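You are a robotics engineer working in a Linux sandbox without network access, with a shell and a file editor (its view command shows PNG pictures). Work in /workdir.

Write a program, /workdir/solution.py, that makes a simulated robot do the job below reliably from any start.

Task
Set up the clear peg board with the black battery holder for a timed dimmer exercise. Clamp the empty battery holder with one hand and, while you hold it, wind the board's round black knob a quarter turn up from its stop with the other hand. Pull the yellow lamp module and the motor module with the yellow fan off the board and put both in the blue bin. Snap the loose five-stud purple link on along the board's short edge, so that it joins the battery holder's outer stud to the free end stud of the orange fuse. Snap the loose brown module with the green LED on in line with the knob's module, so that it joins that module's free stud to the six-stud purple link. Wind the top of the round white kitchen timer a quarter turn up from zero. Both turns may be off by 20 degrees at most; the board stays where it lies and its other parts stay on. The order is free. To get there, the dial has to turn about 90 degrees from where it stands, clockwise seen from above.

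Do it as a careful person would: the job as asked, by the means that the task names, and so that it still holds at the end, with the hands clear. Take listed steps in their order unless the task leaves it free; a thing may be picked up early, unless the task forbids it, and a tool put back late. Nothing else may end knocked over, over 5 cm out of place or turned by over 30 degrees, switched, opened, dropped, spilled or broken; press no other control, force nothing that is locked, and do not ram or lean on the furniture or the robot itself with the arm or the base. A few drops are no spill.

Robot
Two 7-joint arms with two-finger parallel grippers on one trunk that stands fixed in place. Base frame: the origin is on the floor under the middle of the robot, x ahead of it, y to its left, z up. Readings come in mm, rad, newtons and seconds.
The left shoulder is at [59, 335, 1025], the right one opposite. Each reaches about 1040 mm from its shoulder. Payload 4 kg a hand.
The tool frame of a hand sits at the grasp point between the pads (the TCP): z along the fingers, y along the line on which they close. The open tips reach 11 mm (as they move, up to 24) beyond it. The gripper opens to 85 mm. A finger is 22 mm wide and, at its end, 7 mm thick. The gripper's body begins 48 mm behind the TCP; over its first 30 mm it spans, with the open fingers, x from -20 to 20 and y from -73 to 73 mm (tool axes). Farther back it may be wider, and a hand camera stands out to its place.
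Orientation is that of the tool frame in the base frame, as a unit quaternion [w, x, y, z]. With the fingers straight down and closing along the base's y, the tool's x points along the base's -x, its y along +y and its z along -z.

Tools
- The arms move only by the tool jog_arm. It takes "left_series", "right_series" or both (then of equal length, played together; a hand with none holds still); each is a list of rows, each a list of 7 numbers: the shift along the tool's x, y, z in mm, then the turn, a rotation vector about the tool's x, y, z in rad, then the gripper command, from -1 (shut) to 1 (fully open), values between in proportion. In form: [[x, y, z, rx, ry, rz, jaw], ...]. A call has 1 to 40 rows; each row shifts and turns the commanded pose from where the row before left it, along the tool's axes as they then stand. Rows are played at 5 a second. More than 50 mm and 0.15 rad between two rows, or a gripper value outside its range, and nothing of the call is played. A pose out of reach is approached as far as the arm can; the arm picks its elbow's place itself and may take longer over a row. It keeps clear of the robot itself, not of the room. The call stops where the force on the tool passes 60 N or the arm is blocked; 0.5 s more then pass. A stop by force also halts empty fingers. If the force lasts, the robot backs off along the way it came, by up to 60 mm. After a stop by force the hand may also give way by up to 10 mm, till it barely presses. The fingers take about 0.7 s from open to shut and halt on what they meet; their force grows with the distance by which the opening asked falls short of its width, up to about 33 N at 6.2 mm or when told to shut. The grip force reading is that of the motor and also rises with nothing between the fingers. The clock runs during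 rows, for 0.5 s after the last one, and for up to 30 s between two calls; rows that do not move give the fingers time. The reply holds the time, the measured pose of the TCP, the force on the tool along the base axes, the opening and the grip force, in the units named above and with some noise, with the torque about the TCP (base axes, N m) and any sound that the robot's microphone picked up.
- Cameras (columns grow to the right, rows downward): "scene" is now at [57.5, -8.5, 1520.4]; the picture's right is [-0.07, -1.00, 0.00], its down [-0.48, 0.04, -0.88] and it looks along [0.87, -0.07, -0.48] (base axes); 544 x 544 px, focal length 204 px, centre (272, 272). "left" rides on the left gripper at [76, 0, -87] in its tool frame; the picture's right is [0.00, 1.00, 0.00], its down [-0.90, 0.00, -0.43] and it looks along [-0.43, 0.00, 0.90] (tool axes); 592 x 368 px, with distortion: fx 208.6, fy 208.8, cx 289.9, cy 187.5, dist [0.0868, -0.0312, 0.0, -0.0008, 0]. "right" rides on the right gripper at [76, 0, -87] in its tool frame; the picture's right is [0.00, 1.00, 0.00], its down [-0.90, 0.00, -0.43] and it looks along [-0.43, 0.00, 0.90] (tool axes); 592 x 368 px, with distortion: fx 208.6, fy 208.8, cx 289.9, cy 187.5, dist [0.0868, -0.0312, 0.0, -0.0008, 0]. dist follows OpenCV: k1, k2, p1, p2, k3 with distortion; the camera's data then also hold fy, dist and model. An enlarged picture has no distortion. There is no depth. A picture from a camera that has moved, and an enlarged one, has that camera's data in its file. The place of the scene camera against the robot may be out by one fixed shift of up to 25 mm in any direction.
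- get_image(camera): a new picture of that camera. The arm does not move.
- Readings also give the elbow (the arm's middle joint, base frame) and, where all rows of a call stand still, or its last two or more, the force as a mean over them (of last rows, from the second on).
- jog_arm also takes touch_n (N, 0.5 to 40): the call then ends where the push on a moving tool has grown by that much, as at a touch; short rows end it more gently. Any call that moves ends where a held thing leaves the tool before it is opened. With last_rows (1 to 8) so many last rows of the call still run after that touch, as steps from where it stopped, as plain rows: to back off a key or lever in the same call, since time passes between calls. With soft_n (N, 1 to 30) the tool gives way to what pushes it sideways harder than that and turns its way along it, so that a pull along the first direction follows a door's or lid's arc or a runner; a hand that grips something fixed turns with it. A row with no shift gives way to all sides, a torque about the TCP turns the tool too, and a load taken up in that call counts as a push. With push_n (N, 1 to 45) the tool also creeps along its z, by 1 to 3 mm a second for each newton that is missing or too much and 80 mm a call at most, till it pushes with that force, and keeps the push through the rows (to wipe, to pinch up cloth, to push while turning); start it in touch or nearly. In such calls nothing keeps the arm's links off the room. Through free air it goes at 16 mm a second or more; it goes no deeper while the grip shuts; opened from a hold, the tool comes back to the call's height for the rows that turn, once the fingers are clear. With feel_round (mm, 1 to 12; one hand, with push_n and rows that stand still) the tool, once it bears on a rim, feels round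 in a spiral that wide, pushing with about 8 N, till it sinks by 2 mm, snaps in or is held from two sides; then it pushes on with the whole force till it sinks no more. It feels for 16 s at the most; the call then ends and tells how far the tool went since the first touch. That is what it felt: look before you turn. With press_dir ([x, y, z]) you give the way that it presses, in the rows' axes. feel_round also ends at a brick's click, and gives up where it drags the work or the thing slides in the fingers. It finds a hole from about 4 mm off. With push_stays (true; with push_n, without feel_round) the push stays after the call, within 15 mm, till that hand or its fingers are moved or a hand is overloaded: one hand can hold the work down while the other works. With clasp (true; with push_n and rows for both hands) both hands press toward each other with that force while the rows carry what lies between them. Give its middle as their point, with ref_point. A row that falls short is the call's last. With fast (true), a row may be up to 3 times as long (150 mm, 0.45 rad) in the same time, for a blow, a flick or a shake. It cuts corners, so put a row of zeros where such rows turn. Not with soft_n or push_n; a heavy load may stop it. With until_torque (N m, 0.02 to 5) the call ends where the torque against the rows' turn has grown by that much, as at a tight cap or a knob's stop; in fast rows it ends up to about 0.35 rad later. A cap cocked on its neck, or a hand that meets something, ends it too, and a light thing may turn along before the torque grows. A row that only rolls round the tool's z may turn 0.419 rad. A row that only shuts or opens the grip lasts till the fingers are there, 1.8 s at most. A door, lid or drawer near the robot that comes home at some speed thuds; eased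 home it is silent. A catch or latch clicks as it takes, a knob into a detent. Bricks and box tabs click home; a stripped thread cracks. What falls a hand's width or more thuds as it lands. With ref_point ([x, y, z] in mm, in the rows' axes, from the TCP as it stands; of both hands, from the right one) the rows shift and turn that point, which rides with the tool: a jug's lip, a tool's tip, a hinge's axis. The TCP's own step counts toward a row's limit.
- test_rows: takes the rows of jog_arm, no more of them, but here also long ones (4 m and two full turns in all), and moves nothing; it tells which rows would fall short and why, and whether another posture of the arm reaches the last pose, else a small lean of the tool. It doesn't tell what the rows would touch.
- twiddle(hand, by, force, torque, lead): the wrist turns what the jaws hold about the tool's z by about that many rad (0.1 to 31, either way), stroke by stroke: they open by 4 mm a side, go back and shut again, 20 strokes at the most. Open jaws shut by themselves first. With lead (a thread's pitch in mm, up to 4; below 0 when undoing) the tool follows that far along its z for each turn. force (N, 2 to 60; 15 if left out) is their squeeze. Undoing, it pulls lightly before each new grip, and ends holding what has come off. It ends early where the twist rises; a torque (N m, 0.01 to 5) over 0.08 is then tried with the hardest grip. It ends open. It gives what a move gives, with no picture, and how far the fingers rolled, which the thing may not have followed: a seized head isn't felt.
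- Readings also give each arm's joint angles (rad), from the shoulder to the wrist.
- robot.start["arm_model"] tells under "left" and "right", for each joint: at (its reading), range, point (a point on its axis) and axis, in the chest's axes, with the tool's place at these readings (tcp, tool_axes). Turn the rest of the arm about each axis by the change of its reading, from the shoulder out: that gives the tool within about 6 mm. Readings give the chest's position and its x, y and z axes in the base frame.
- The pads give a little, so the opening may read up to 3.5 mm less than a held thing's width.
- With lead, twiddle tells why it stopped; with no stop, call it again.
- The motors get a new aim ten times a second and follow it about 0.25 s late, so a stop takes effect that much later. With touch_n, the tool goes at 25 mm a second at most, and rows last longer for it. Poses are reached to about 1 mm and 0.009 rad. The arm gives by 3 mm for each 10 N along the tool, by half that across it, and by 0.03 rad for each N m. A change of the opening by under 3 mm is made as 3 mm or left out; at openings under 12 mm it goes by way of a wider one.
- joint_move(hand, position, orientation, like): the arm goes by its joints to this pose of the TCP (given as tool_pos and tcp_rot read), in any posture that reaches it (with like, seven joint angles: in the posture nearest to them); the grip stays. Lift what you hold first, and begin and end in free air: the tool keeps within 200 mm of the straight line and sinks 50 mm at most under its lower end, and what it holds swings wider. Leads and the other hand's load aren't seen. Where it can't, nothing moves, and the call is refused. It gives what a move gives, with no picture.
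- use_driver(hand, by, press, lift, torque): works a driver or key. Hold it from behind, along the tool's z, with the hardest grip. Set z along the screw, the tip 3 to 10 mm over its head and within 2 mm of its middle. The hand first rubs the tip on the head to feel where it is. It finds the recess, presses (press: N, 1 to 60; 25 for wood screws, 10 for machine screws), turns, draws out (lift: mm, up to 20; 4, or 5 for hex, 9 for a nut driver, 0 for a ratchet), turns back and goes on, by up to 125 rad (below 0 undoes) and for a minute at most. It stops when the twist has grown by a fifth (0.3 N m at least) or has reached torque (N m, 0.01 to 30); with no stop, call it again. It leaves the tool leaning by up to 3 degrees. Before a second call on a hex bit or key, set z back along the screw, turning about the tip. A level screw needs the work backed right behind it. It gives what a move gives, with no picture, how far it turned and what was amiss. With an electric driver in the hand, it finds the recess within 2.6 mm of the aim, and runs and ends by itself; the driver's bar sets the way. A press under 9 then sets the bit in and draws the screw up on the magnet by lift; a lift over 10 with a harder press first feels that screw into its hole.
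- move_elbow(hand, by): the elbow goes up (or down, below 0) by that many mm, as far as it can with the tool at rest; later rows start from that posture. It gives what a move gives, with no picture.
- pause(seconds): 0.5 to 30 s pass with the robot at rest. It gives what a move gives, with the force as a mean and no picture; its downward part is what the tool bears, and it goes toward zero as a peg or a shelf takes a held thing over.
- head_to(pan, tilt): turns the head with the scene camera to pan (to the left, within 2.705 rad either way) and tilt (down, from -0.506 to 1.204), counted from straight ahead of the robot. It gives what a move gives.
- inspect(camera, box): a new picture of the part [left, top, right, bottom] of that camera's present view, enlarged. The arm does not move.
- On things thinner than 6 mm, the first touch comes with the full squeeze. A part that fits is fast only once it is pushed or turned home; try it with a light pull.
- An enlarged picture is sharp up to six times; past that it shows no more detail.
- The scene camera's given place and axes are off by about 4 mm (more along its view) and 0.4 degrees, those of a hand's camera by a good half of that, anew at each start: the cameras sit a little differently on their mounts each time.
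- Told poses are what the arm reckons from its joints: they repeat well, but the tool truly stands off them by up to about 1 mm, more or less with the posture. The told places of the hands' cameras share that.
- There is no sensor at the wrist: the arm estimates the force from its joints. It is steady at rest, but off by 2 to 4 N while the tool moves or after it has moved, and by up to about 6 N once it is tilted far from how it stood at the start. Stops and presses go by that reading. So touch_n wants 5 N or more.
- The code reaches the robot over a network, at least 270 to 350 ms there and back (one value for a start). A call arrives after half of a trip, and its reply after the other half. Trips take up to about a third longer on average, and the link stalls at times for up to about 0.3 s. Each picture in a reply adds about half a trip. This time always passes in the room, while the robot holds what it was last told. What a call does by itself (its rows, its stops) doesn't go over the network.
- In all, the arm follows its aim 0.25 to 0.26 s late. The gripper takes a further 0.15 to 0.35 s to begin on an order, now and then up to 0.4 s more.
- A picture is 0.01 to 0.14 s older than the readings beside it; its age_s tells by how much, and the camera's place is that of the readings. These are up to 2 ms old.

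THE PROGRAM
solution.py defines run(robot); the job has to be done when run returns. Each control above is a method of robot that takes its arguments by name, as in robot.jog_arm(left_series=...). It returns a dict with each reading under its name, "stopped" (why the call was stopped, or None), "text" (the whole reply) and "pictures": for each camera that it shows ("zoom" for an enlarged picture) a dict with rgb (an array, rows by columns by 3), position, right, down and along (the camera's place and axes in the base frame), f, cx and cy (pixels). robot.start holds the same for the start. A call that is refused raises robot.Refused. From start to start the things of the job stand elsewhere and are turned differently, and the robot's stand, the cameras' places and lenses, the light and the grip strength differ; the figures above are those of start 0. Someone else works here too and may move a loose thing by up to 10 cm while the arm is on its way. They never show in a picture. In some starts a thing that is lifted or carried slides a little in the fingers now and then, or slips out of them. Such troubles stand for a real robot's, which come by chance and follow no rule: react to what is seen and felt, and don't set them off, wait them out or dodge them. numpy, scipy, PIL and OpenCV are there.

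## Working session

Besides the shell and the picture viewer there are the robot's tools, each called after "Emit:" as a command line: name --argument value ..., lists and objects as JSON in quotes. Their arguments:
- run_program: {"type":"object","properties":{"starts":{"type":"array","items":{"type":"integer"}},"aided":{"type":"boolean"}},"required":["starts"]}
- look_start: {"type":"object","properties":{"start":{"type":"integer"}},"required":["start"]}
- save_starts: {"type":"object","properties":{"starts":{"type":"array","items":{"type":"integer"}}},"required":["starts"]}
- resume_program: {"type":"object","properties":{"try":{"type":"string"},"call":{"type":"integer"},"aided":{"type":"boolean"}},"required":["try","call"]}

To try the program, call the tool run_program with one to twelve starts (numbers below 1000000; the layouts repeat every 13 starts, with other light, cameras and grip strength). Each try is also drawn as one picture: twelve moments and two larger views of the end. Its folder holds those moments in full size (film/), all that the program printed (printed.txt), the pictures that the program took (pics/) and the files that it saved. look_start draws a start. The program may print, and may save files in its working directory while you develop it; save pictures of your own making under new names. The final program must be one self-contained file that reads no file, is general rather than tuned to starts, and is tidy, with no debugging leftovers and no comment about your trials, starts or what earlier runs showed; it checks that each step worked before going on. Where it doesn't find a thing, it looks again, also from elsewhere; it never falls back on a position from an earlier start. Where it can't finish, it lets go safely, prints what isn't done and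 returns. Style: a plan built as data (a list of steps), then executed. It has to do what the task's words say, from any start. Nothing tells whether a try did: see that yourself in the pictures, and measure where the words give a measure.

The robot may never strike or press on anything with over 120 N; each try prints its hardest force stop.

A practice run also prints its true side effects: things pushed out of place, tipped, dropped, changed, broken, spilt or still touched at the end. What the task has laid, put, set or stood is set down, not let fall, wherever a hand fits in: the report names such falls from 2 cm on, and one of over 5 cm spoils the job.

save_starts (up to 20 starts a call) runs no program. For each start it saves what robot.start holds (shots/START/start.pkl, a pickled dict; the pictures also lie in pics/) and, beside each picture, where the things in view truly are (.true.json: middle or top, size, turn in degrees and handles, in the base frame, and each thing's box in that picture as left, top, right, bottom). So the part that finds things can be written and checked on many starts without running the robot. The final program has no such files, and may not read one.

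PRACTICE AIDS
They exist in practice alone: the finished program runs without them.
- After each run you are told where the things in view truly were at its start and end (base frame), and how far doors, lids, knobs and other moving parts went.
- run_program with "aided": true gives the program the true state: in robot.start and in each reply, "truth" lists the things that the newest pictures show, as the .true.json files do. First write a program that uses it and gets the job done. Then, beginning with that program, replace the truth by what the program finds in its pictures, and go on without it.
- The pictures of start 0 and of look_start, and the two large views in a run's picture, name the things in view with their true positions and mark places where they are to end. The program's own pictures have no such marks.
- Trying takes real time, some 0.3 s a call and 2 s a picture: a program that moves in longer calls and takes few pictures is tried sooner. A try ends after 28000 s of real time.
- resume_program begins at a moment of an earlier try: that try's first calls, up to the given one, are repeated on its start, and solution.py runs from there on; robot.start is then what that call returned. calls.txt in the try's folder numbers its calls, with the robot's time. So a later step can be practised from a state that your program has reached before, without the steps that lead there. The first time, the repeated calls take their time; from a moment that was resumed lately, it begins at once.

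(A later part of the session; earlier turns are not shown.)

```bash
cd /workdir/dev; cat a_head.py b_arm.py
```

```text
"""Sets up the peg board for a timed dimmer exercise.

The job is the list PLAN at the end of this file. The head camera finds the things, a hand
camera measures each again just before it is touched, and every step checks its own result.
Lengths are in mm and angles in degrees unless a comment says otherwise.
"""
import itertools
import math
from collections import Counter, namedtuple
from contextlib import contextmanager

import cv2
import numpy as np
from scipy.optimize import differential_evolution, least_squares
from scipy.spatial.distance import cdist
from scipy.spatial.transform import Rotation


class Trouble(Exception):
    """A step cannot go on as it was begun."""


# ---------------------------------------------------------------- geometry

UP = np.array([0.0, 0.0, 1.0])
DOWNWARD = np.diag([1.0, -1.0, -1.0])


def wrap(angle):
    return (angle + 180.0) % 360.0 - 180.0


def turn(axis, angle):
    return Rotation.from_euler(axis, angle, degrees=True).as_matrix()


def bearing(vector):
    return math.degrees(math.atan2(vector[1], vector[0]))


def attitude(heading, pitch=0.0):
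    """Tool axes: camera side toward `heading`, fingers leaning that way by `pitch`."""
    return turn("z", heading) @ DOWNWARD @ turn("y", pitch)


def lean_and_heading(axes):
    """Split tool axes into a lean (a rotation vector) and the heading under it."""
    normal = np.cross(-UP, axes[:, 2])
    size = np.linalg.norm(normal)
    lean = normal * math.atan2(size, -axes[2, 2]) / max(size, 1e-9)
    return lean, bearing((Rotation.from_rotvec(-lean).as_matrix() @ axes)[:, 0])


class Pose(namedtuple("Pose", "at axes")):
    """A frame: its origin, and its axes as columns."""

    def point(self, local):
        return self.at + np.asarray(local, float) @ self.axes.T

    def local(self, point):
        return (np.asarray(point, float) - self.at) @ self.axes

    def times(self, other):
        return Pose(self.point(other.at), self.axes @ other.axes)

    def inverse(self):
        return Pose(self.local(np.zeros(3)), self.axes.T)

    def raised(self, height):
        return Pose(self.at + UP * height, self.axes)

    def turned(self, angle):
        return Pose(self.at, turn("z", angle) @ self.axes)

    def backed(self, distance):
        return Pose(self.at - self.axes[:, 2] * distance, self.axes)


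class Place(namedtuple("Place", "x y z yaw")):
    """Where a thing stands: the middle of its underside and its turn."""

    @property
    def pose(self):
        return Pose(np.array(self[:3], float), turn("z", self.yaw))

    def point(self, local):
        return self.pose.point(local)

    def local(self, point):
        return self.pose.local(point)

    def child(self, x, y, z, yaw=0.0):
        return Place(*self.point([x, y, z]), wrap(self.yaw + yaw))

    def distance(self, other):
        return math.hypot(self.x - other.x, self.y - other.y)


def between(start, end, step, swing=None):
    """Poses after `start` up to `end`, turning about the vertical by `swing`."""
    lean0, heading0 = lean_and_heading(start.axes)
    lean1, heading1 = lean_and_heading(end.axes)
    if swing is None:
        swing = wrap(heading1 - heading0)
    angle = math.radians(abs(swing)) + np.linalg.norm(lean1 - lean0)
    count = max(1, math.ceil(max(np.linalg.norm(end.at - start.at) / step, angle / 0.13)))
    return [Pose(start.at + t * (end.at - start.at),
                 Rotation.from_rotvec(lean0 + t * (lean1 - lean0)).as_matrix() @ attitude(heading0 + t * swing))
            for t in np.arange(1, count + 1) / count]


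def block(x0, x1, y0, y1, z0, z1, step=math.inf):
    """Points along the edges of a box; its corners alone if no step is given."""
    lines = [np.linspace(low, high, max(2, math.ceil((high - low) / step) + 1))
             for low, high in ((x0, x1), (y0, y1), (z0, z1))]
    points = np.array(list(itertools.product(*lines)))
    return points[((points == [x0, y0, z0]) | (points == [x1, y1, z1])).sum(axis=1) >= 2]


def rings(circles, count):
    """Points on circles about the z axis, each given as radius and height."""
    angles = np.arange(count) * 2 * math.pi / count
    return np.array([(radius * math.cos(a), radius * math.sin(a), z) for radius, z in circles for a in angles])


def gap(points, obstacles):
    """The least distance from the points to any of the boxes, each given with its place."""
    least = math.inf
    for place, box in obstacles:
        local = place.local(points)
        outside = np.maximum(np.maximum(box.min(axis=0) - local, local - box.max(axis=0)), 0.0)
        least = min(least, np.linalg.norm(outside, axis=-1).min())
    return least


# ---------------------------------------------------------------- the things of the job

# A pattern is a thing seen from above: patches of (colour, weight, x0, x1, y0, y1) at one height.
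# It must score `least`; with `partly` one of its colours may be hidden.
Pattern = namedtuple("Pattern", "height turns partly least patches")
Thing = namedtuple("Thing", "name pattern shape")
Part = namedtuple("Part", "name pattern shape width length studs seat")


def flanks(colour, weight, x0, x1, y0, y1):
    """A patch and its opposite across the thing's middle."""
    return [(colour, weight, x0, x1, y0, y1), (colour, weight, -x1, -x0, -y1, -y0)]


def stud_row(*along):
    return np.array([(0.0, y, PLATE) for y in along])


WORK_AREA = Place(680.0, 0.0, 900.0, 0.0)     # where the search begins; the height is measured
WORK_HALF = (390.0, 660.0)
PLATE, STUD_TOP, STUD_RADIUS = 7.0, 10.0, 4.3   # of every snap part, from its underside
UPPER_LEVEL = 12.2                              # underside of a part that is snapped onto others

BOARD = Thing("peg board", Pattern(14.0, 360, True, 0.3, [
    ("purple", 0.7, 0, 84, 22, 34), ("purple", 0.2, -48, -28, 22, 34), ("purple", 0.6, -72, -12, -90, -78),
    ("purple", 0.6, 40, 100, -90, -78), ("orange", 0.7, -134, -80, -93, -75), ("black", 0.4, -134, -62, 20, 78)]),
    [block(-140, 140, -98, 98, 0, 7), block(-137, -59, 17, 81, 0, 26), block(-137, 110, -95, -17, 0, 24),
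     block(-49, 105, 21, 35, 0, 15), block(33, 51, -65, -47, 0, 31)])
BOARD_STUDS = np.array([(x, 28, 12.0) for x in (-126, -70, -42, 14, 42, 70)] + [(-126, -84, 12.0), (42, -28, 12.0)]
                       + [(x, -84, 19.4) for x in (-70, -42, -14, 42, 70, 98)])
BOARD_LINKS = [block(-54, 110, 17, 39, -99, 99), block(-82, -2, -95, -73, -99, 99), block(30, 110, -95, -73, -99, 99)]
PROBE_STUDS = [(42.0, 28.0, 15.0), (-42.0, -84.0, 22.2), (70.0, -84.0, 22.2)]
HOLDER, HOLDER_WIDTH = (-98.0, 49.0, 19.0), 59.0
KNOB = (42.0, -56.0, 31.0)                      # the middle of its top
PRESS_SPOTS = [(-98.0, 28.0, 12.0), KNOB, (70.0, -84.0, 22.2), (42.0, -84.0, 22.2),
               (14.0, 28.0, 15.0), (-14.0, -28.0, 15.0), (98.0, -28.0, 15.0)]

MODULE = block(-11, 11, -39, 39, 0, PLATE, 26)
LAMP = Part("lamp module", None, [MODULE, block(-7, 7, -7, 7, 0, 33)], 22.6, 78.0, stud_row(-28, 28), (-14, 0))
FAN = Part("fan module", None, [MODULE, rings([(30, 40)], 12)], 22.6, 78.0, stud_row(-28, 28), (98, 0))
LINK = Part("five-stud link", Pattern(PLATE, 180, True, 0.3, [
    ("purple", 1.0, -5, 5, -62, 62), *flanks("purple", -0.4, -5, 5, 66, 84), *flanks("purple", -0.4, 12, 20, -62, 62)]),
    [block(-6.5, 6.5, -63, 63, 0, PLATE, 21)], 13.3, 126.0, stud_row(-56, -28, 0, 28, 56), (-126, -28))
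LED = Part("LED module", Pattern(PLATE, 180, False, 0.3, [
    ("brown", 1.4, -9, 9, -36, 36), *flanks("brown", -0.5, 14, 22, -36, 36), ("green", 40, -9, 9, -24, 24)]),
    [MODULE], 22.6, 78.0, stud_row(-28, 28), (42, 0))

BIN_SHAPE = [block(-74, -68, -117, 115, 0, 125), block(68, 74, -117, 115, 0, 125),
             block(-74, 74, 103, 115, 0, 125), block(-74, 74, -117, 115, 0, 65)]
BIN_FLOOR, BIN_RIM = 4.0, 125.0
BLUE_BIN, RED_BIN = (Thing(colour + " bin", Pattern(60.0, 1, False, 0.4, [
    (colour, 1.0, -80, 80, -60, 60), ("wood", 0.6, -150, 0, 150, 200), ("wood", 0.6, -150, 0, -200, -150)]),
    BIN_SHAPE) for colour in ("blue", "red"))

DIAL_RADIUS, DIAL_GRIP = 31.0, 43.5
DIAL_SHAPE = [rings([(DIAL_RADIUS, 35.5), (DIAL_RADIUS, 52), (29.5, 57), (26, 60), (22, 61)], 48)]
TIMER = Thing("kitchen timer", Pattern(58.0, 1, False, 0.4, [
    ("white", 1.0, -20, 20, -20, 20), *flanks("white", -0.4, -20, 20, 38, 50), ("white", -0.4, 36, 48, -20, 20),
    *flanks("wood", 0.5, -40, 40, 38, 50)]), [block(-29, 29, -29, 29, 0, 61)])


def room_in_bin(local):
    """The least distance to the bin's walls for sets of points in its frame; below 0 in a wall."""
    x, y, z = np.moveaxis(local, -1, 0)
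    inside = np.minimum(np.minimum(67 - abs(x), 103 - y), np.maximum(y + 108, z - 65))
    return np.maximum(np.maximum(z - BIN_RIM, -118 - y), inside).min(axis=-1)


# ---------------------------------------------------------------- arms

UPPER_ARM, FOREARM, HAND = 420.7, 314.3, 309.5
STRETCH = 728.0                                   # farthest use of shoulder to wrist
ELBOW_LIMIT, WRIST_LIMIT, ROLL_LIMIT = 2.45, 1.99, 2.9   # rad, with a reserve
ELBOW_OUT = 0.2                                   # rad, the elbow's usual lean
GUARD, TOUCH = 8.0, 5.0                           # N: an obstacle, a touch that is meant

Load = namedtuple("Load", "part hold taken")      # hold: the part's pose in the tool frame


def fingertip(opening):
    """How far the fingers reach beyond the grasp point."""
    return float(np.interp(opening, [0, 35, 62, 85], [24.0, 23.3, 19.0, 11.0]))


def hand_points(opening):
    """Points on the outside of a hand, in its tool frame."""
    inner, tip = opening / 2, fingertip(opening)
    knuckle = np.linspace([17, inner + 33, -22], [17, 67 + 0.1 * opening, -74], 6)
    finger = np.vstack([block(-11, 11, inner, inner + 9, tip - 8, tip, 12),
                        block(-11, 11, inner, inner + 13, -18, tip - 14, 14), knuckle, knuckle * [-1, 1, 1]])
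    return np.vstack([finger, finger * [1, -1, 1], block(-20, 20, -42, 42, -105, -48, 21),
                      block(-55, -40, -16, 16, -121, -85, 16), block(66, 98, -13, 13, -117, -86, 32),
                      block(38, 76, -45, 45, -165, -143, 45), rings([(38, z) for z in range(-105, -250, -14)], 12)])


def squared(hold):
    """A part's pose in the tool frame once the pads have centred it and lined it up."""
    across = np.array([0.0, np.sign(hold.axes[1, 0]), 0.0])
    along = hold.axes[:, 1] * [1, 0, 1] / math.hypot(*hold.axes[::2, 1])
    return Pose(hold.at * [1, 0, 1], np.column_stack([across, along, np.cross(across, along)]))


class Arm:
    """One arm: its reach, its commanded pose and its moves."""

    def __init__(self, robot, name, sounds):
        self.robot, self.name, self.sounds = robot, name, sounds
        self.side = 1 if name == "left" else -1
        self.shoulder = np.array(robot.start["chest position"]) + [60.0, 330.0 * self.side, 0.0]
        self.home = Pose(self.shoulder + [240.0, 140.0 * self.side, 155.0], attitude(0.0))
        self.reading = robot.start
        self.pose = self.measured
        self.opening = 85.0
        self.level = WORK_AREA.z                  # the bench's height as this arm reckons it
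        self.load = None

    @property
    def measured(self):
        w, x, y, z = self.reading[self.name + "_tcp_rot"]
        return Pose(np.array(self.reading[self.name + "_tool_pos"], float), Rotation.from_quat([x, y, z, w]).as_matrix())

    @property
    def width(self):
        return self.reading[self.name + "_width"]

    def body(self):
        """Points on the hand and on what it holds, in the tool frame."""
        if not self.load:
            return hand_points(self.opening)
        return np.vstack([hand_points(self.load.part.width), self.load.hold.point(np.vstack(self.load.part.shape))])

    def outward(self, point):
        return bearing(np.asarray(point)[:3] - self.shoulder)

    def leaned(self, axes, point, angle):
        """The axes leaned so that the fingers point away from the shoulder."""
        heading = self.outward(point)
        return turn("z", heading) @ turn("y", -angle) @ turn("z", -heading) @ axes

    def elbow_and_wrist(self, pose):
        wrist = pose.backed(HAND).at
        span = np.linalg.norm(wrist - self.shoulder)
        if not 250.0 < span <= STRETCH:
            return None
        along = (wrist - self.shoulder) / span
        foot = (UPPER_ARM ** 2 - FOREARM ** 2 + span ** 2) / (2 * span)
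        up = UP - along * along[2]
        up /= np.linalg.norm(up)
        out = math.cos(ELBOW_OUT) * up + math.sin(ELBOW_OUT) * self.side * np.cross(up, along)
        return self.shoulder + foot * along + math.sqrt(UPPER_ARM ** 2 - foot ** 2) * out, wrist

    def bends(self, pose):
        """The angles (rad) of elbow, wrist and roll for a pose; None beyond the stretch."""
        joints = self.elbow_and_wrist(pose)
        if joints is None:
            return None
        elbow, wrist = joints
        upper, fore = (elbow - self.shoulder) / UPPER_ARM, (wrist - elbow) / FOREARM
        x, y, z = fore @ pose.axes
        return math.acos(min(upper @ fore, 1.0)), math.acos(np.clip(z, -1.0, 1.0)), -math.atan2(y, x)

    def reaches(self, *poses):
        """Whether the arm can go through these poses with no joint at its end."""
        bends = [self.bends(pose) for pose in poses]
        if None in bends:
            return False
        bends = np.unwrap(bends, axis=0)
        return bool(np.all(np.abs(bends) <= [ELBOW_LIMIT, WRIST_LIMIT, ROLL_LIMIT]))

    def spheres(self, pose):
        """The arm from its elbow on as centres and radii."""
        elbow, wrist = self.elbow_and_wrist(pose) or [pose.backed(HAND).at] * 2
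        limb = np.vstack([np.linspace(elbow, wrist, 10), np.linspace(wrist, pose.backed(240).at, 3)])
        hand = pose.point(self.body())
        return np.vstack([limb, hand]), np.repeat([52.0, 0.0], [len(limb), len(hand)])

    def gap_to(self, other, other_pose, poses):
        """The least distance to the other arm along some poses of this one."""
        other_points, other_radii = other.spheres(other_pose)
        return min((cdist(points, other_points) - radii[:, None] - other_radii).min()
                   for points, radii in map(self.spheres, poses))

    def drawn_in(self, pose):
        """The pose, moved level toward the shoulder as far as the reach demands."""
        toward = -turn("z", self.outward(pose.at))[:, 0]
        for distance in np.arange(0.0, 400.0, 4.0):
            trial = Pose(pose.at + toward * distance, pose.axes)
            bends = self.bends(trial)
            if bends is not None and bends[1] < WRIST_LIMIT:
                return trial
        return pose

    def route(self, goal, height):
        """Poses to the goal by way of `height`, turning the way that the wrist allows."""
        out, over = (self.drawn_in(pose.raised(max(0.0, height - pose.at[2]))) for pose in (self.pose, goal))
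        swing = wrap(lean_and_heading(goal.axes)[1] - lean_and_heading(self.pose.axes)[1])
        routes = []
        for way in (swing, swing - math.copysign(360.0, swing)):
            poses = between(self.pose, out, 30.0) + between(out, over, 35.0, way) + between(over, goal, 30.0)
            poses = [self.drawn_in(pose) for pose in poses[:-1]] + [goal]
            rolls = np.unwrap([bends[2] for bends in map(self.bends, [self.pose] + poses) if bends])
            routes.append((abs(rolls[-1]) + 0.001 * abs(way), poses))
        return min(routes, key=lambda route: route[0])[1]

    def rows(self, poses):
        jaw = float(np.clip(self.opening / 42.5 - 1.0, -1.0, 1.0))
        rows = []
        for last, pose in zip([self.pose] + poses, poses):
            shift = last.local(pose.at)
            spin = Rotation.from_matrix(last.axes.T @ pose.axes).as_rotvec()
            count = max(1, math.ceil(max(np.linalg.norm(shift) / 48.0, np.linalg.norm(spin) / 0.145)))
            for part in range(count):
                back = Rotation.from_rotvec(-spin * part / count)
                rows.append([*map(float, back.apply(shift / count)), *map(float, spin / count), jaw])
        return rows

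    def jog(self, rows, **options):
        self.reading = self.robot.jog_arm(**{self.name + "_series": rows}, **options)
        for line in self.reading["text"].splitlines():
            if line.startswith("heard"):
                self.sounds.update({sound: line.count(sound) for sound in ("pop", "snap")})
        return self.reading["stopped"]

    def follow(self, poses, **options):
        """Go through the poses. True if a touch that was asked for ended the move."""
        while poses:
            batch = poses[:30]
            stopped = self.jog(self.rows(batch), **options)
            short = "out of reach" in self.reading["text"]
            self.pose = self.measured if stopped or short else batch[-1]
            if self.load and self.width < self.load.part.width - 5:
                part, self.load = self.load.part, None
                raise Trouble("the %s slipped out of the fingers" % part.name)
            if stopped and "as much as was asked" in stopped:
                return True
            if stopped and "left the tool" in stopped:
                nearest = np.argmin([np.linalg.norm(pose.at - self.pose.at) for pose in batch])
                poses = poses[min(nearest + 1, len(poses) - 1):]
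            elif stopped:
                raise Trouble("the %s arm stopped: %s" % (self.name, stopped))
            elif np.linalg.norm(self.pose.at - batch[-1].at) > 4:
                raise Trouble("the %s arm fell short" % self.name)
            else:
                poses = poses[30:]
        return False

    def line(self, pose, step=20.0, **options):
        return self.follow(between(self.pose, pose, step), **options)

    def grip(self, *openings):
        """Take the fingers to each opening in turn: a halt just short of a thing spares it the jolt."""
        for self.opening in openings:
            self.follow([self.pose] * 2)

    def push(self, force, rows=None, **options):
        """Push along the fingers, standing still unless rows are given."""
        stopped = self.jog(rows or self.rows([self.pose] * 7), push_n=force, **options)
        self.pose = self.measured
        if stopped:
            raise Trouble("the %s arm stopped: %s" % (self.name, stopped))

    @contextmanager
    def visit(self, pose, opening, touch=False):
        """Go in to a pose, feeling for obstacles, and always come out again the same way.

        With `touch` the move may end early on something; the block is told whether it did.
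        """
        outside = self.pose
        try:
            touched = self.line(pose, 5.0, touch_n=TOUCH if touch else GUARD)
            if touched and not touch:
                raise Trouble("the %s hand met something on its way in" % self.name)
            yield touched
        finally:
            if not self.load and self.opening != opening:
                self.grip(opening)
            self.line(outside, 12.0)
            self.pose = self.measured
```

```bash
cd /workdir/dev; cat c_vision.py
```

```text
# ---------------------------------------------------------------- pictures

def ramp(values, low, high):
    return np.clip((values - low) / (high - low), 0.0, 1.0)


def colours(rgb):
    """How well each pixel fits each colour, from 0 to 1."""
    log = np.log(rgb + 8.0)
    red, blue = log[..., 0] - log[..., 1], log[..., 2] - log[..., 1]
    bright = rgb.max(axis=-1)
    lit = ramp(bright, 25, 42)
    neutral = ramp(np.hypot(red - 0.02, blue + 0.03), 0.19, 0.09)
    return {
        "purple": ramp(red, 0.12, 0.22) * ramp(blue, -0.10, 0.03) * ramp(red - blue, 0.6, 0.4) * lit,
        "orange": ramp(red, 0.30, 0.42) * ramp(blue, -0.18, -0.30) * ramp(bright, 70, 100),
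        "brown": ramp(red, 0.20, 0.28) * ramp(abs(blue + 0.46), 0.26, 0.14) * ramp(bright, 140, 115) * lit,
        "yellow": ramp(blue, -0.55, -0.8) * ramp(red, 0.45, 0.35),
        "green": ramp(red, -0.05, -0.2) * ramp(blue, -0.05, -0.15) * lit,
        "blue": ramp(blue - red, 0.05, 0.25),
        "red": ramp(red, 0.45, 0.65) * ramp(blue, -0.35, -0.25),
        "black": ramp(bright, 75, 50) * neutral,
        "white": ramp(bright, 70, 95) * neutral,
        "wood": ramp(np.hypot(red - 0.15, blue + 0.26), 0.18, 0.12) * lit,
    }


class View:
    """An undistorted picture; `mount` corrects the told place and axes of its camera."""

    def __init__(self, picture, mount):
        self.picture = picture
        self.rgb = picture["rgb"]
        told = np.column_stack([picture[name] for name in ("right", "down", "along")])
        self.position = picture["position"] + told @ mount[:3]
        self.axes = told @ Rotation.from_rotvec(mount[3:], degrees=True).as_matrix()

    def pixels(self, points):
        seen = (np.asarray(points, float) - self.position) @ self.axes
        centre = [self.picture["cx"] - 0.5, self.picture["cy"] - 0.5]
        return self.picture["f"] * seen[..., :2] / np.maximum(seen[..., 2:], 1.0) + centre

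    def meet(self, pixels, height):
        """Where the rays through the pixels meet a level."""
        flat = (np.asarray(pixels, float) + 0.5 - [self.picture["cx"], self.picture["cy"]]) / self.picture["f"]
        rays = flat @ self.axes[:, :2].T + self.axes[:, 2]
        return self.position + rays * ((height - self.position[2]) / rays[..., 2])[..., None]

    def sample(self, points):
        """The colours at a sheet of points, and how far inside the picture each lies."""
        at = self.pixels(points).astype(np.float32)
        inside = np.minimum(at, np.array(self.rgb.shape[1::-1], np.float32) - 1 - at).min(axis=-1)
        rgb = cv2.remap(self.rgb, at, None, cv2.INTER_LINEAR, borderMode=cv2.BORDER_REPLICATE)
        return rgb.astype(np.float32), inside


def sheet(place, half_x, half_y, height, step):
    """A level grid of points about a place; columns run along its x, rows along its y."""
    x, y = np.meshgrid(*(step * np.arange(-(half // step), half // step + 1) for half in (half_x, half_y)))
    return place.point(np.stack([x, y, np.full_like(x, height, dtype=float)], axis=-1))


def mosaic(views, points):
    """The colours at a sheet of points, each from the view that has it best."""
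    rgb = np.zeros(points.shape, np.float32)
    best = np.zeros(points.shape[:2], np.float32)
    for view in views:
        sampled, inside = view.sample(points)
        better = inside > best
        rgb[better], best[better] = sampled[better], inside[better]
    return rgb, best > 0


def match(views, pattern, around, half, step, yaws, known=None):
    """The place near `around` that best fits a colour pattern, and its score up to 1."""
    points = sheet(around._replace(yaw=0.0), *half, pattern.height, step)
    rgb, free = mosaic(views, points)
    if known:
        free &= ~known(points)
    maps = {name: (fit * free).astype(np.float32) for name, fit in colours(rgb).items()}
    outlines = [np.array([[x0, y0], [x1, y0], [x1, y1], [x0, y1]]) / step for _, _, x0, x1, y0, y1 in pattern.patches]
    radius = int(max(np.linalg.norm(outline, axis=1).max() for outline in outlines)) + 2
    best = -np.inf, None
    for yaw in yaws:
        kernels = {}
        for (colour, weight, *_), outline in zip(pattern.patches, outlines):
            patch = np.zeros((2 * radius + 1,) * 2, np.float32)
            corners = outline @ turn("z", yaw)[:2, :2].T + radius
            cv2.fillConvexPoly(patch, np.rint(corners * 16).astype(np.int32), 1.0, shift=4)
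            kernels[colour] = kernels.get(colour, 0) + patch * (weight / patch.sum())
        fits = [cv2.filter2D(maps[colour], -1, kernel, borderType=cv2.BORDER_CONSTANT)
                for colour, kernel in kernels.items()]
        scores = np.mean(fits, axis=0) if pattern.partly else np.sqrt(np.prod(np.clip(fits, 0.0, 1.0), axis=0))
        index = np.unravel_index(np.argmax(scores), scores.shape)
        if scores[index] > best[0]:
            best = float(scores[index]), Place(*points[index][:2], around.z, wrap(yaw))
    return best


def find(views, pattern, around, half, known=None):
    """Match a pattern in every turn, then more finely about the best place."""
    _, place = match(views, pattern, around, half, 3.0, np.arange(0.0, pattern.turns, 6.0), known)
    size = max(abs(edge) for patch in pattern.patches for edge in patch[2:]) * 1.3 + 15
    return match(views, pattern, place, (size, size), 1.5, place.yaw + np.arange(-4.5, 5.0, 1.5), known)


def stud_pixel(view, point, within):
    """The pixel of the bright round stud near a point, or None."""
    step, radius = 0.4, 14
    points = sheet(Place(*point, 0.0), *[within + radius * step + 1.0] * 2, 0.0, step)
    rgb, inside = view.sample(points)
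    if inside[tuple(np.array(inside.shape) // 2)] < 8:
        return None
    pale = cv2.GaussianBlur(np.log(rgb.min(axis=-1) + 20.0), (0, 0), 1.0)
    down, right = np.gradient(pale / step)
    size = np.hypot(right, down) + 0.06
    y, x = np.mgrid[-radius:radius + 1, -radius:radius + 1].astype(np.float32) * step
    distance = np.hypot(x, y) + 1e-6
    ring = np.exp(-0.5 * ((distance - STUD_RADIUS) / 0.4) ** 2)
    ring /= -ring.sum() * distance
    scores = (cv2.matchTemplate(right / size, ring * x, cv2.TM_CCORR)
              + cv2.matchTemplate(down / size, ring * y, cv2.TM_CCORR))
    row, column = np.unravel_index(np.argmax(scores), scores.shape)
    if scores[row, column] < 0.35 or not (0 < row < len(scores) - 1 and 0 < column < len(scores) - 1):
        return None
    peak = scores[row - 1:row + 2, column - 1:column + 2]
    fine = [0.5 * (a - c) / (a - 2 * b + c) * step for a, b, c in (peak[1], peak[:, 1])]
    return view.pixels(points[row + radius, column + radius] + [*fine, 0.0])


def sight_studs(view, place, studs, within):
    """Those of the studs that show in the view, and their pixels."""
    found = [(stud, stud_pixel(view, place.point(stud), within)) for stud in studs]
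    found = [pair for pair in found if pair[1] is not None]
    return (np.reshape([stud for stud, _ in found], (-1, 3)), np.reshape([pixel for _, pixel in found], (-1, 2)))


def stud_errors(view, place, studs, pixels):
    points = place.point(studs)
    return (view.meet(pixels, points[:, 2]) - points)[:, :2]


def fit_studs(view, starts, studs, least, height_doubt=0.1):
    """The place, refined from one of the starts, on which most studs agree; None if fewer than `least` do."""
    def refine(start):
        place = start
        for within in (5.0, 4.0, 2.5):
            seen = sight_studs(view, place, studs, within)
            if len(seen[0]) < least:
                return 0, None
            place = Place(*least_squares(
                lambda values: np.append(stud_errors(view, Place(*values), *seen), (values[2] - start.z) / height_doubt),
                place, loss="soft_l1", f_scale=0.5).x)
        return np.count_nonzero(np.linalg.norm(stud_errors(view, place, *seen), axis=1) < 1.6), place

    count, place = max(map(refine, starts), key=lambda fit: fit[0])
    return place if count >= least else None


def fit_board(view, place, studs, least, height_doubt=0.1):
    """Like fit_studs; the board's colours leave its place along its length in some doubt."""
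    return fit_studs(view, [place.child(shift, 0, 0) for shift in (0, -7, 7)], studs, least, height_doubt)


def adjust(sightings, board, doubt):
    """The camera's mount correction and the board's place that best explain the sighted studs.

    `doubt` tells how far the six parts of the mount and the four of the place may be out.
    """
    doubt = np.array(doubt, float)

    def split(values):
        return values[:6] * doubt[:6], Place(*(np.array(board) + values[6:] * doubt[6:]))

    def errors(values):
        mount, place = split(values)
        misses = np.concatenate([stud_errors(View(picture, mount), place, studs, pixels).ravel()
                                 for picture, studs, pixels in sightings]) / 0.6
        return np.concatenate([np.arcsinh(misses), values])

    return split(least_squares(errors, np.zeros(10)).x)


def outline(view, place, shape, scale=1.0):
    """The pixels that a shape of convex pieces covers."""
    mask = np.zeros([int(size * scale) for size in view.rgb.shape[:2]], np.uint8)
    for piece in shape:
        corners = (view.pixels(place.point(piece)) + 0.5) * scale - 0.5
        hull = cv2.convexHull(np.rint(np.clip(corners, -5e3, 5e3) * 16).astype(np.int32))
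        cv2.fillConvexPoly(mask, hull, 1, shift=4)
    return mask


def fit_outline(views, colour, shape, starts, first_step):
    """The place at which a shape best covers its colour, and how well its rim fits, up to 1."""
    def evidence(view):
        rgb = cv2.GaussianBlur(view.rgb.astype(np.float32), (0, 0), 0.8)
        fits = colours(rgb)
        return fits[colour] - (1 - fits[colour]) * ramp(rgb.max(axis=-1), 45, 70)

    def climb(place, steps, scale):
        images = [cv2.resize(image, [int(size * scale) for size in image.shape[::-1]], interpolation=cv2.INTER_AREA)
                  for image in evidences]

        def cover(trial):
            return sum(float(image[outline(view, trial, shape, scale) > 0].sum()) for view, image in zip(views, images))

        best = cover(place), place
        for step in steps:
            for _ in range(12):
                trial = max((cover(moved), moved) for moved in (Place(*(best[1] + step * move)) for move in moves))
                if trial[0] <= best[0]:
                    break
                best = trial
        return best

    evidences = [evidence(view) for view in views]
    moves = np.array([[1, 0, 0, 0], [0, 1, 0, 0], [0, 0, 0, 0.5]])[:2 if len(shape) == 1 else 3]
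    moves = np.vstack([moves, -moves])
    _, place = max(climb(start, [first_step, first_step / 2, first_step / 4], 0.35) for start in starts)
    _, place = climb(place, [4.0, 2.0, 1.0, 0.5], 1.0)
    within, without = [], []
    for view, image in zip(views, evidences):
        mask, ring = outline(view, place, shape), np.ones((13, 13), np.uint8)
        within += [image[(mask > 0) & (cv2.erode(mask, ring) == 0)]]
        without += [image[(mask == 0) & (cv2.dilate(mask, ring) > 0)]]
    within, without = np.concatenate(within), np.concatenate(without)
    return (within.mean() - without.mean()) / 2 if min(len(within), len(without)) > 200 else 0.0, place


def knob_top(view, point):
    """The middle of the knob's top near a point and the bearing of its white line, or None."""
    step, radius = 0.15, 47
    points = sheet(Place(*point, 0.0), 12.5, 12.5, 0.0, step)
    grey = view.sample(points)[0].mean(axis=-1)
    grey -= 0.6 * cv2.morphologyEx(grey, cv2.MORPH_OPEN, cv2.getStructuringElement(cv2.MORPH_ELLIPSE, (19, 19)))
    middles = points[radius:-radius, radius:-radius]
    aside = np.linalg.norm(middles - point, axis=-1)
    y, x = np.mgrid[-radius:radius + 1, -radius:radius + 1].astype(np.float32) * step
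    disc = (np.hypot(x, y) < radius * step).astype(np.float32)
    total, squares = (cv2.matchTemplate(image, disc, cv2.TM_CCORR) for image in (grey, grey ** 2))
    spread = np.sqrt(np.maximum(squares - total ** 2 / disc.sum(), 0.0) + disc.sum())
    fits = []
    for angle in range(-180, 180, 2):
        cos, sin = math.cos(math.radians(angle)), math.sin(math.radians(angle))
        line = ramp(abs(x * cos + y * sin - 3.5), 3.3, 3.0) * ramp(abs(y * cos - x * sin), 0.8, 0.5)
        line = disc * (line - line.sum() / disc.sum())
        scores = cv2.matchTemplate(grey, line / np.linalg.norm(line), cv2.TM_CCORR) / spread - 0.02 * aside
        _, likeness, _, (column, row) = cv2.minMaxLoc(scores)
        fits.append((likeness, angle, row, column))
    likeness, angle, row, column = max(fits)
    return (middles[row, column], angle) if likeness > 0.7 else None


def dial_scale(view, timer):
    """The marks on the side of the dial that faces the camera, unrolled in half degrees."""
    angles = np.radians(bearing(view.position - timer.pose.at) + np.arange(-60.0, 60.0, 0.5))
    around, height = np.meshgrid(angles, np.arange(36.5, 50.0, 0.5))
    rgb, _ = view.sample(timer.pose.at + np.stack([DIAL_RADIUS * np.cos(around), DIAL_RADIUS * np.sin(around), height], -1))
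    grey = np.log(rgb.mean(axis=-1) + 4.0)
    return cv2.GaussianBlur(grey, (0, 0), 1.0) - cv2.GaussianBlur(grey, (61, 1), 14.0)


def dial_shift(before, after, most):
    """How far the marks have moved clockwise between two unrolled scales, or None."""
    scores = []
    for shift in range(-8, int(2 * most)):
        old, new = before[2:-2, max(shift, 0):][:, :before.shape[1] - abs(shift)], after[:, max(-shift, 0):]
        scores.append((cv2.matchTemplate(new[:, :old.shape[1]], old, cv2.TM_CCOEFF_NORMED).max(), shift / 2))
    likeness, angle = max(scores)
    return angle if likeness > 0.45 else None
```

```bash
cd /workdir/dev; cat d_bench.py z_debug.py
```

```text
# ---------------------------------------------------------------- knowing the bench

HOVER = 70.0                                      # a hand looks from this far before it goes in
FREE_HEIGHT, CARRY_HEIGHT = 170.0, 72.0           # least heights of travel over the bench
HAND_DOUBT = [2.5, 2.5, 5.0, 0.25, 0.25, 0.25]    # how far a camera's mount may be out
HEAD_DOUBT = [20.0, 20.0, 20.0, 0.4, 0.4, 0.4]


class Bench:
    """Where things are, how to find them again, and moves that keep clear of them."""

    def __init__(self, robot):
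        self.robot = robot
        self.sounds = Counter()
        self.arms = [Arm(robot, name, self.sounds) for name in ("left", "right")]
        self.wide = dict(robot.start["pictures"])
        self.first_poses = {arm.name: arm.pose for arm in self.arms}
        self.mounts = {camera: np.zeros(6) for camera in ("left", "right", "scene")}
        self.pan = None
        self.level = WORK_AREA.z
        self.places = {}
        self.seated = [LAMP, FAN]

    # ------------------------------------------------------------ seeing

    def place(self, thing):
        if thing.name not in self.places:
            self.search(thing)
        return self.places[thing.name]

    def seat(self, part):
        return self.place(BOARD).child(*part.seat, UPPER_LEVEL)

    def is_seated(self, part):
        return any(part is other for other in self.seated)

    def face(self, pan):
        if pan != self.pan:
            self.robot.head_to(pan=pan, tilt=0.8)
            self.wide["scene"] = self.robot.get_image(camera="scene")["pictures"]["scene"]
            self.pan = pan

    def look(self, arm, points):
        """An enlarged view of the points from a hand's camera or, with no arm, from the head."""
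        camera = arm.name if arm else "scene"
        if arm:
            points = self.first_poses[camera].point(arm.measured.local(points))
        size = np.array(self.wide[camera]["rgb"].shape[1::-1], float)
        at = np.clip(View(self.wide[camera], self.mounts[camera]).pixels(points), 0, size)
        half = size / 2 * np.clip(1.05 * (np.ptp(at, axis=0) / size).max(), 1 / 6, 1.0)
        middle = np.clip((at.min(axis=0) + at.max(axis=0)) / 2, half, size - half)
        reply = self.robot.inspect(camera=camera, box=[*map(float, middle - half), *map(float, middle + half)])
        return View(reply["pictures"]["zoom"], self.mounts[camera])

    def overview(self, pan=0.0):
        """Views of the whole work area from the head, with both arms out of the way."""
        self.park()
        self.face(pan)
        area = WORK_AREA._replace(z=self.level)
        return [self.look(None, area.point(block(x0, x1, y - 240, y + 240, 0, top)))
                for x0, x1, top in ((-390, -100, 40), (-150, 380, BIN_RIM)) for y in (-430, 0, 430)]

    def lookouts(self):
        """Sets of views of the work area, each from somewhere else."""
        for pan in (0.0, 0.3, -0.3):
            yield self.overview(pan)
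        for arm in self.arms:
            for x, y in ((-170, 0), (-170, 250), (100, 250), (100, 0)):
                point = WORK_AREA._replace(z=self.level).point([x, y * arm.side, 0])
                self.go(arm, self.vantage(arm, point, 330.0, 35.0))
                yield [self.look(arm, point + block(-300, 300, -400, 400, 0, 0))]

    def unlike(self, thing):
        """A test for points at which other things could be mistaken for this one."""
        boxes = []
        if isinstance(thing, Part):
            boxes += [(self.places[other.name], block(-70, 70, -115, 115, -99, 99))
                      for other in (BLUE_BIN, RED_BIN) if other.name in self.places]
        if thing is LINK and BOARD.name in self.places:
            boxes += [(self.places[BOARD.name], box) for box in BOARD_LINKS]

        def test(points):
            hidden = np.zeros(points.shape[:-1], bool)
            for place, box in boxes:
                local = place.local(points)
                hidden |= np.all((local > box.min(axis=0)) & (local < box.max(axis=0)), axis=-1)
            return hidden
        return test

    def spot(self, thing, views, around, half):
        """The rough place of a thing in some views, or None."""
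        score, place = find(views, thing.pattern, around, half, self.unlike(thing))
        if score < thing.pattern.least:
            return None
        if thing.shape is BIN_SHAPE:
            views = sorted(views, key=lambda view: np.count_nonzero(outline(view, place, BIN_SHAPE, 0.2)))[-2:]
            starts = [place._replace(yaw=yaw) for yaw in range(0, 360, 45)]
            score, place = fit_outline(views, thing.pattern.patches[0][0], BIN_SHAPE, starts, 24.0)
            return place if score > 0.3 else None
        return place._replace(yaw=0.0) if thing is TIMER else place

    def survey(self, things, views):
        """Note the places of those things that the views show. True if they show all."""
        for thing in things:
            place = self.spot(thing, views, WORK_AREA._replace(z=self.level), WORK_HALF)
            if place:
                self.places[thing.name] = place
        return all(thing.name in self.places for thing in things)

    def search(self, thing):
        self.places.pop(thing.name, None)
        if not any(self.survey([thing], views) for views in self.lookouts()):
            raise Trouble("the %s is nowhere to be seen" % thing.name)

    def board_studs(self):
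        """The board's studs that no loose part covers."""
        board, studs = self.place(BOARD), BOARD_STUDS
        for part in (LINK, LED):
            if part.name in self.places:
                covers = board.local(self.places[part.name].point(part.studs))
                studs = studs[cdist(studs[:, :2], covers[:, :2]).min(axis=1) > 12]
        return studs

    def over_board(self, place):
        return np.all(np.abs(self.place(BOARD).local(place.pose.at)[:2]) < [140, 98])

    def fit_part(self, view, part, rough, level):
        """A loose part's place from its studs. On the board its height has to be measured too."""
        height, doubt = (level + UPPER_LEVEL, 10.0) if self.over_board(rough) else (level, 0.1)
        top = view.meet(view.pixels(rough.point([0, 0, PLATE])), height + PLATE)
        yaw = self.place(part).yaw + wrap(2 * (rough.yaw - self.place(part).yaw)) / 2
        return fit_studs(view, [Place(*top[:2], height, yaw)], part.studs, min(len(part.studs), 4), doubt)

    def measure(self, arm, thing):
        """Measure a thing with the hand's camera from where it is. The view, or None if it isn't there."""
        last = self.place(thing)._replace(z=arm.level)
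        reach = np.abs(np.vstack(thing.shape)[:, :2]).max()
        margin = 15.0 if thing is BOARD else 45.0
        view = self.look(arm, np.vstack([last.point(np.vstack(thing.shape)) + shift
                                         for shift in block(-margin, margin, -margin, margin, 0, 0)]))
        if thing is BLUE_BIN:
            score, place = fit_outline([view], "blue", BIN_SHAPE, [last, last._replace(yaw=last.yaw + 180)], 16.0)
            place = place if score > 0.4 else None
        else:
            place = self.spot(thing, [view], last, (reach + 90.0,) * 2)
        if place and thing is TIMER:
            score, place = fit_outline([view], "white", DIAL_SHAPE, [place], 6.0)
            place = place if score > 0.55 else None
        elif place and thing is BOARD:
            place = fit_board(view, place, self.board_studs(), 5)
        elif place and isinstance(thing, Part):
            place = self.fit_part(view, thing, place, arm.level)
        elif isinstance(thing, Part) and self.over_board(last):     # glare may hide its colour
            place = self.fit_part(view, thing, self.place(thing), arm.level)
            place = place if place and place.z > arm.level + UPPER_LEVEL - 3 else None
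        if not place:
            return None
        self.places[thing.name] = place
        return view

    def vantage(self, arm, point, distance, pitch=0.0, aside=0.0):
        """A pose from which the hand's camera has a point in view, clear of the fingers."""
        axes = attitude(arm.outward(point) + aside, pitch)
        return arm.drawn_in(Pose(point - axes @ ([76.0, 0.0, -87.0] + distance * turn("y", -17)[:, 2]), axes))

    def nearest(self, thing):
        return min(self.arms, key=lambda arm: np.linalg.norm(arm.shoulder - self.place(thing).pose.at))

    def locate(self, thing, arm=None):
        """Measure the board or the bin from above, searching for it if it has gone."""
        arm = arm or self.nearest(thing)
        for aside in (0.0, 40.0, -40.0):
            if thing is BOARD:
                pose = self.vantage(arm, self.place(thing).pose.at, 250.0, aside=aside)
            else:
                pose = self.vantage(arm, self.place(thing).point([0, 0, 60]), 290.0, 42.0, aside / 2)
            self.go(arm, pose)
            view = self.measure(arm, thing)
            if view:
                return view
            self.search(thing)
        raise Trouble("the %s cannot be made out from close by" % thing.name)

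    # ------------------------------------------------------------ moving

    def obstacles(self, *ignored):
        """The boxes that stand on the bench, each with its place."""
        boxes = [(self.places[thing.name], box) for thing in (BOARD, BLUE_BIN, RED_BIN, TIMER)
                 if thing.name in self.places and not any(thing is other for other in ignored) for box in thing.shape]
        if BOARD.name in self.places and not any(BOARD is other for other in ignored):
            boxes += [(self.seat(part), box) for part in self.seated for box in part.shape]
        return boxes

    def other(self, arm):
        return self.arms[arm is self.arms[0]]

    def go(self, arm, goal, alone=True):
        """Take a hand to a pose in free air, no higher than the things on the way demand."""
        other = self.other(arm)
        if alone:
            self.park(other)
        body, obstacles = arm.body(), self.obstacles()

        def room(poses):
            return min(gap(np.vstack([pose.point(body) for pose in poses]), obstacles), arm.gap_to(other, other.pose, poses))

        needed = min(12.0, room([arm.pose, goal]) - 1)
        near = np.linalg.norm((goal.at - arm.pose.at)[:2]) < 110
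        lowest = CARRY_HEIGHT if arm.load or near else FREE_HEIGHT
        for height in arm.level + np.arange(lowest, 280.0, 15.0):
            poses = arm.route(goal, height)
            if room(poses) >= needed:
                arm.follow(poses)
                arm.pose = arm.measured
                return
        raise Trouble("the %s arm has no free way" % arm.name)

    def park(self, *arms):
        for arm in arms or self.arms:
            if np.linalg.norm(arm.pose.at - arm.home.at) > 10:
                self.go(arm, arm.home, alone=False)

    def effort(self, arm, pose, points, obstacles):
        """How awkward it is for a hand to go in to a pose; infinite where it cannot."""
        way = [pose.backed(distance) for distance in np.linspace(HOVER, 0.0, 5)]
        if not arm.reaches(*way):
            return math.inf
        room = gap(np.vstack([step.point(points) for step in way]), obstacles)
        elbow, _, roll = np.abs(arm.bends(pose))
        strain = 3 * roll + 40 * max(0.0, roll - 2.3) + 10 * max(0.0, 0.7 - elbow)
        return math.inf if room < 1.5 else strain + 3 * max(0.0, 15 - room)

    def close_in(self, thing, plan, opening):
        """Hover before the pose that `plan` picks and measure the thing there, until it stays put.

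        Returns the arm and the pose, corrected by the measurement.
        """
        for _ in range(4):
            expected = self.place(thing)
            arm, pose = plan()
            if not arm.load:
                arm.opening = opening
            hovers = [arm.drawn_in(Pose(pose.point([x, 0, z]), pose.axes)) for x, z in ((0, -HOVER), (-35, -HOVER - 20))]
            vantages = [self.vantage(arm, expected.pose.at, 250.0, *way) for way in ((0, 0), (35, 30), (10, -60))]
            for viewpoint in hovers + vantages:
                self.go(arm, viewpoint)
                if self.measure(arm, thing):
                    break
            else:
                self.search(thing)
                continue
            found = self.place(thing)
            if found.distance(expected) < 8 and abs(wrap(found.yaw - expected.yaw)) < 5:
                pose = found.pose.times(expected.pose.inverse()).times(pose)
                if viewpoint is not hovers[0]:
                    self.go(arm, hovers[0])
                arm.line(arm.drawn_in(pose.backed(HOVER - 20)))
                return arm, pose
        raise Trouble("the %s is never where it was last seen" % thing.name)


def easiest(options, what):
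    """Of options that begin with their effort, the rest of the easiest."""
    best = min(options, key=lambda option: option[0], default=[math.inf])
    if math.isinf(best[0]):
        raise Trouble("no hand can get at the %s" % what)
    return best[1:]


# ---- debugging tail
import traceback
np.set_printoptions(precision=1, suppress=True, linewidth=200)
_NAMES = {BOARD.name: 'practice board', BLUE_BIN.name: 'spares bin', TIMER.name: 'dial', LINK.name: 'five-stud link', LED.name: 'green led module', LAMP.name: 'lamp module', FAN.name: 'fan motor'}
_LOG = []
class _Proxy:
    def __init__(s, robot):
        s.r = robot; s.start = robot.start; s.Refused = robot.Refused; s.T = {}; s.t = 0; s.n = 0; s.last = {}
    def __getattr__(s, name):
        def call(**k):
            r = getattr(s.r, name)(**k); s.n += 1; s.t = r.get('time', s.t)
            if r.get('truth') is not None:
                s.last = {t['name']: t for t in r['truth']}; s.T.update(s.last)
            heard = [l for l in r['text'].splitlines() if l.startswith('heard') or 'reach' in l]
            if name in ('jog_arm', 'twiddle'):
                h = k.get('hand') or ('left' if 'left_series' in k else 'right')
                opts = {a: b for a, b in k.items() if 'series' not in a and a in ('touch_n', 'push_n', 'by')}
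                _L('  %s %s n=%d %s p=%s F=%s w=%.1f g=%.0f q7=%.2f %s %s' % (name[:3], h[0], len(k.get(h + '_series', [])), opts or '', np.array(r[h + '_tool_pos']), np.array(r[h + '_contact_force']), r[h + '_width'], r[h + '_gripper_force'], r[h + '_joint angles'][6], (r['stopped'] or '')[15:75], heard or ''))
            elif heard: _L('  %s %s' % (name, heard))
            return r
        return call
def _L(text):
    _LOG.append('%3d %5.1f %s' % (_P.n, _P.t, text))
_measure = Bench.measure
def _m(self, arm, thing):
    v = _measure(self, arm, thing); p = self.places.get(thing.name); t = _P.last.get(_NAMES[thing.name])
    _L('MEASURE %s %s %s %s truth %s' % (arm.name[0], thing.name, 'ok' if v else 'FAILED', np.array(p), t and (t['centre'], t.get('yaw'), t.get('tilt'), t.get('now'))))
    return v
Bench.measure = _m
def _wrap(owner, name, show):
    f = getattr(owner, name) if owner else globals()[name]
    def g(*a, **k):
        r = f(*a, **k); _L('%s %s' % (name.upper(), show(r, *a))); return r
    setattr(owner, name, g) if owner else globals().__setitem__(name, g)
_wrap(Bench, 'survey', lambda r, s, things, v: {t.name: np.array(s.places.get(t.name)) for t in things})
_wrap(Job, 'sight_knob', lambda r, *a: (r and (r[0].round(2).tolist(), round(r[1])), _P.T.get('dimmer knob', {}).get('now')))
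_wrap(Job, 'way_into_bin', lambda r, s, a, p, h: (a.name, round(float(r[0]), 1), r[2].at))
_wrap(None, 'dial_shift', lambda r, *a: (r, _P.T.get('dial', {}).get('now')))
_wrap(Job, 'off_seat', lambda r, *a: round(r, 1))
_rel = Job.release
def _r(self, arm):
    _L('RELEASE %s %s' % (arm.load.part.name, np.array(arm.measured.times(arm.load.hold).at)) + ' err %s' % (arm.measured.times(arm.load.hold).at - self.seat(arm.load.part).pose.at)) if arm.load.part.name in (LINK.name, LED.name) else None; _rel(self, arm)
Job.release = _r
_attempt = attempt
def attempt(job, step):
    _L('== %s %s' % (step.text, dict(+job.sounds) or '')); return _attempt(job, step)
_print = print
def print(*a):
    _L('PRINT ' + ' '.join(map(str, a))); _print('%.0f' % _P.t, *a)
_run = run
def run(robot):
    global _P
    _P = _Proxy(robot)
    try:
        _run(_P)
    except Exception:
        _print(traceback.format_exc()[-900:])
    _print('sounds', ' '.join(l[l.index('heard') + 7:-2].replace('pop', 'P').replace('snap', 'S').replace(', ', '') + '@%.0f' % float(l.split()[1]) for l in _LOG if 'heard' in l))
    open('log.txt', 'w').write('\n'.join(_LOG) + '\n')
```

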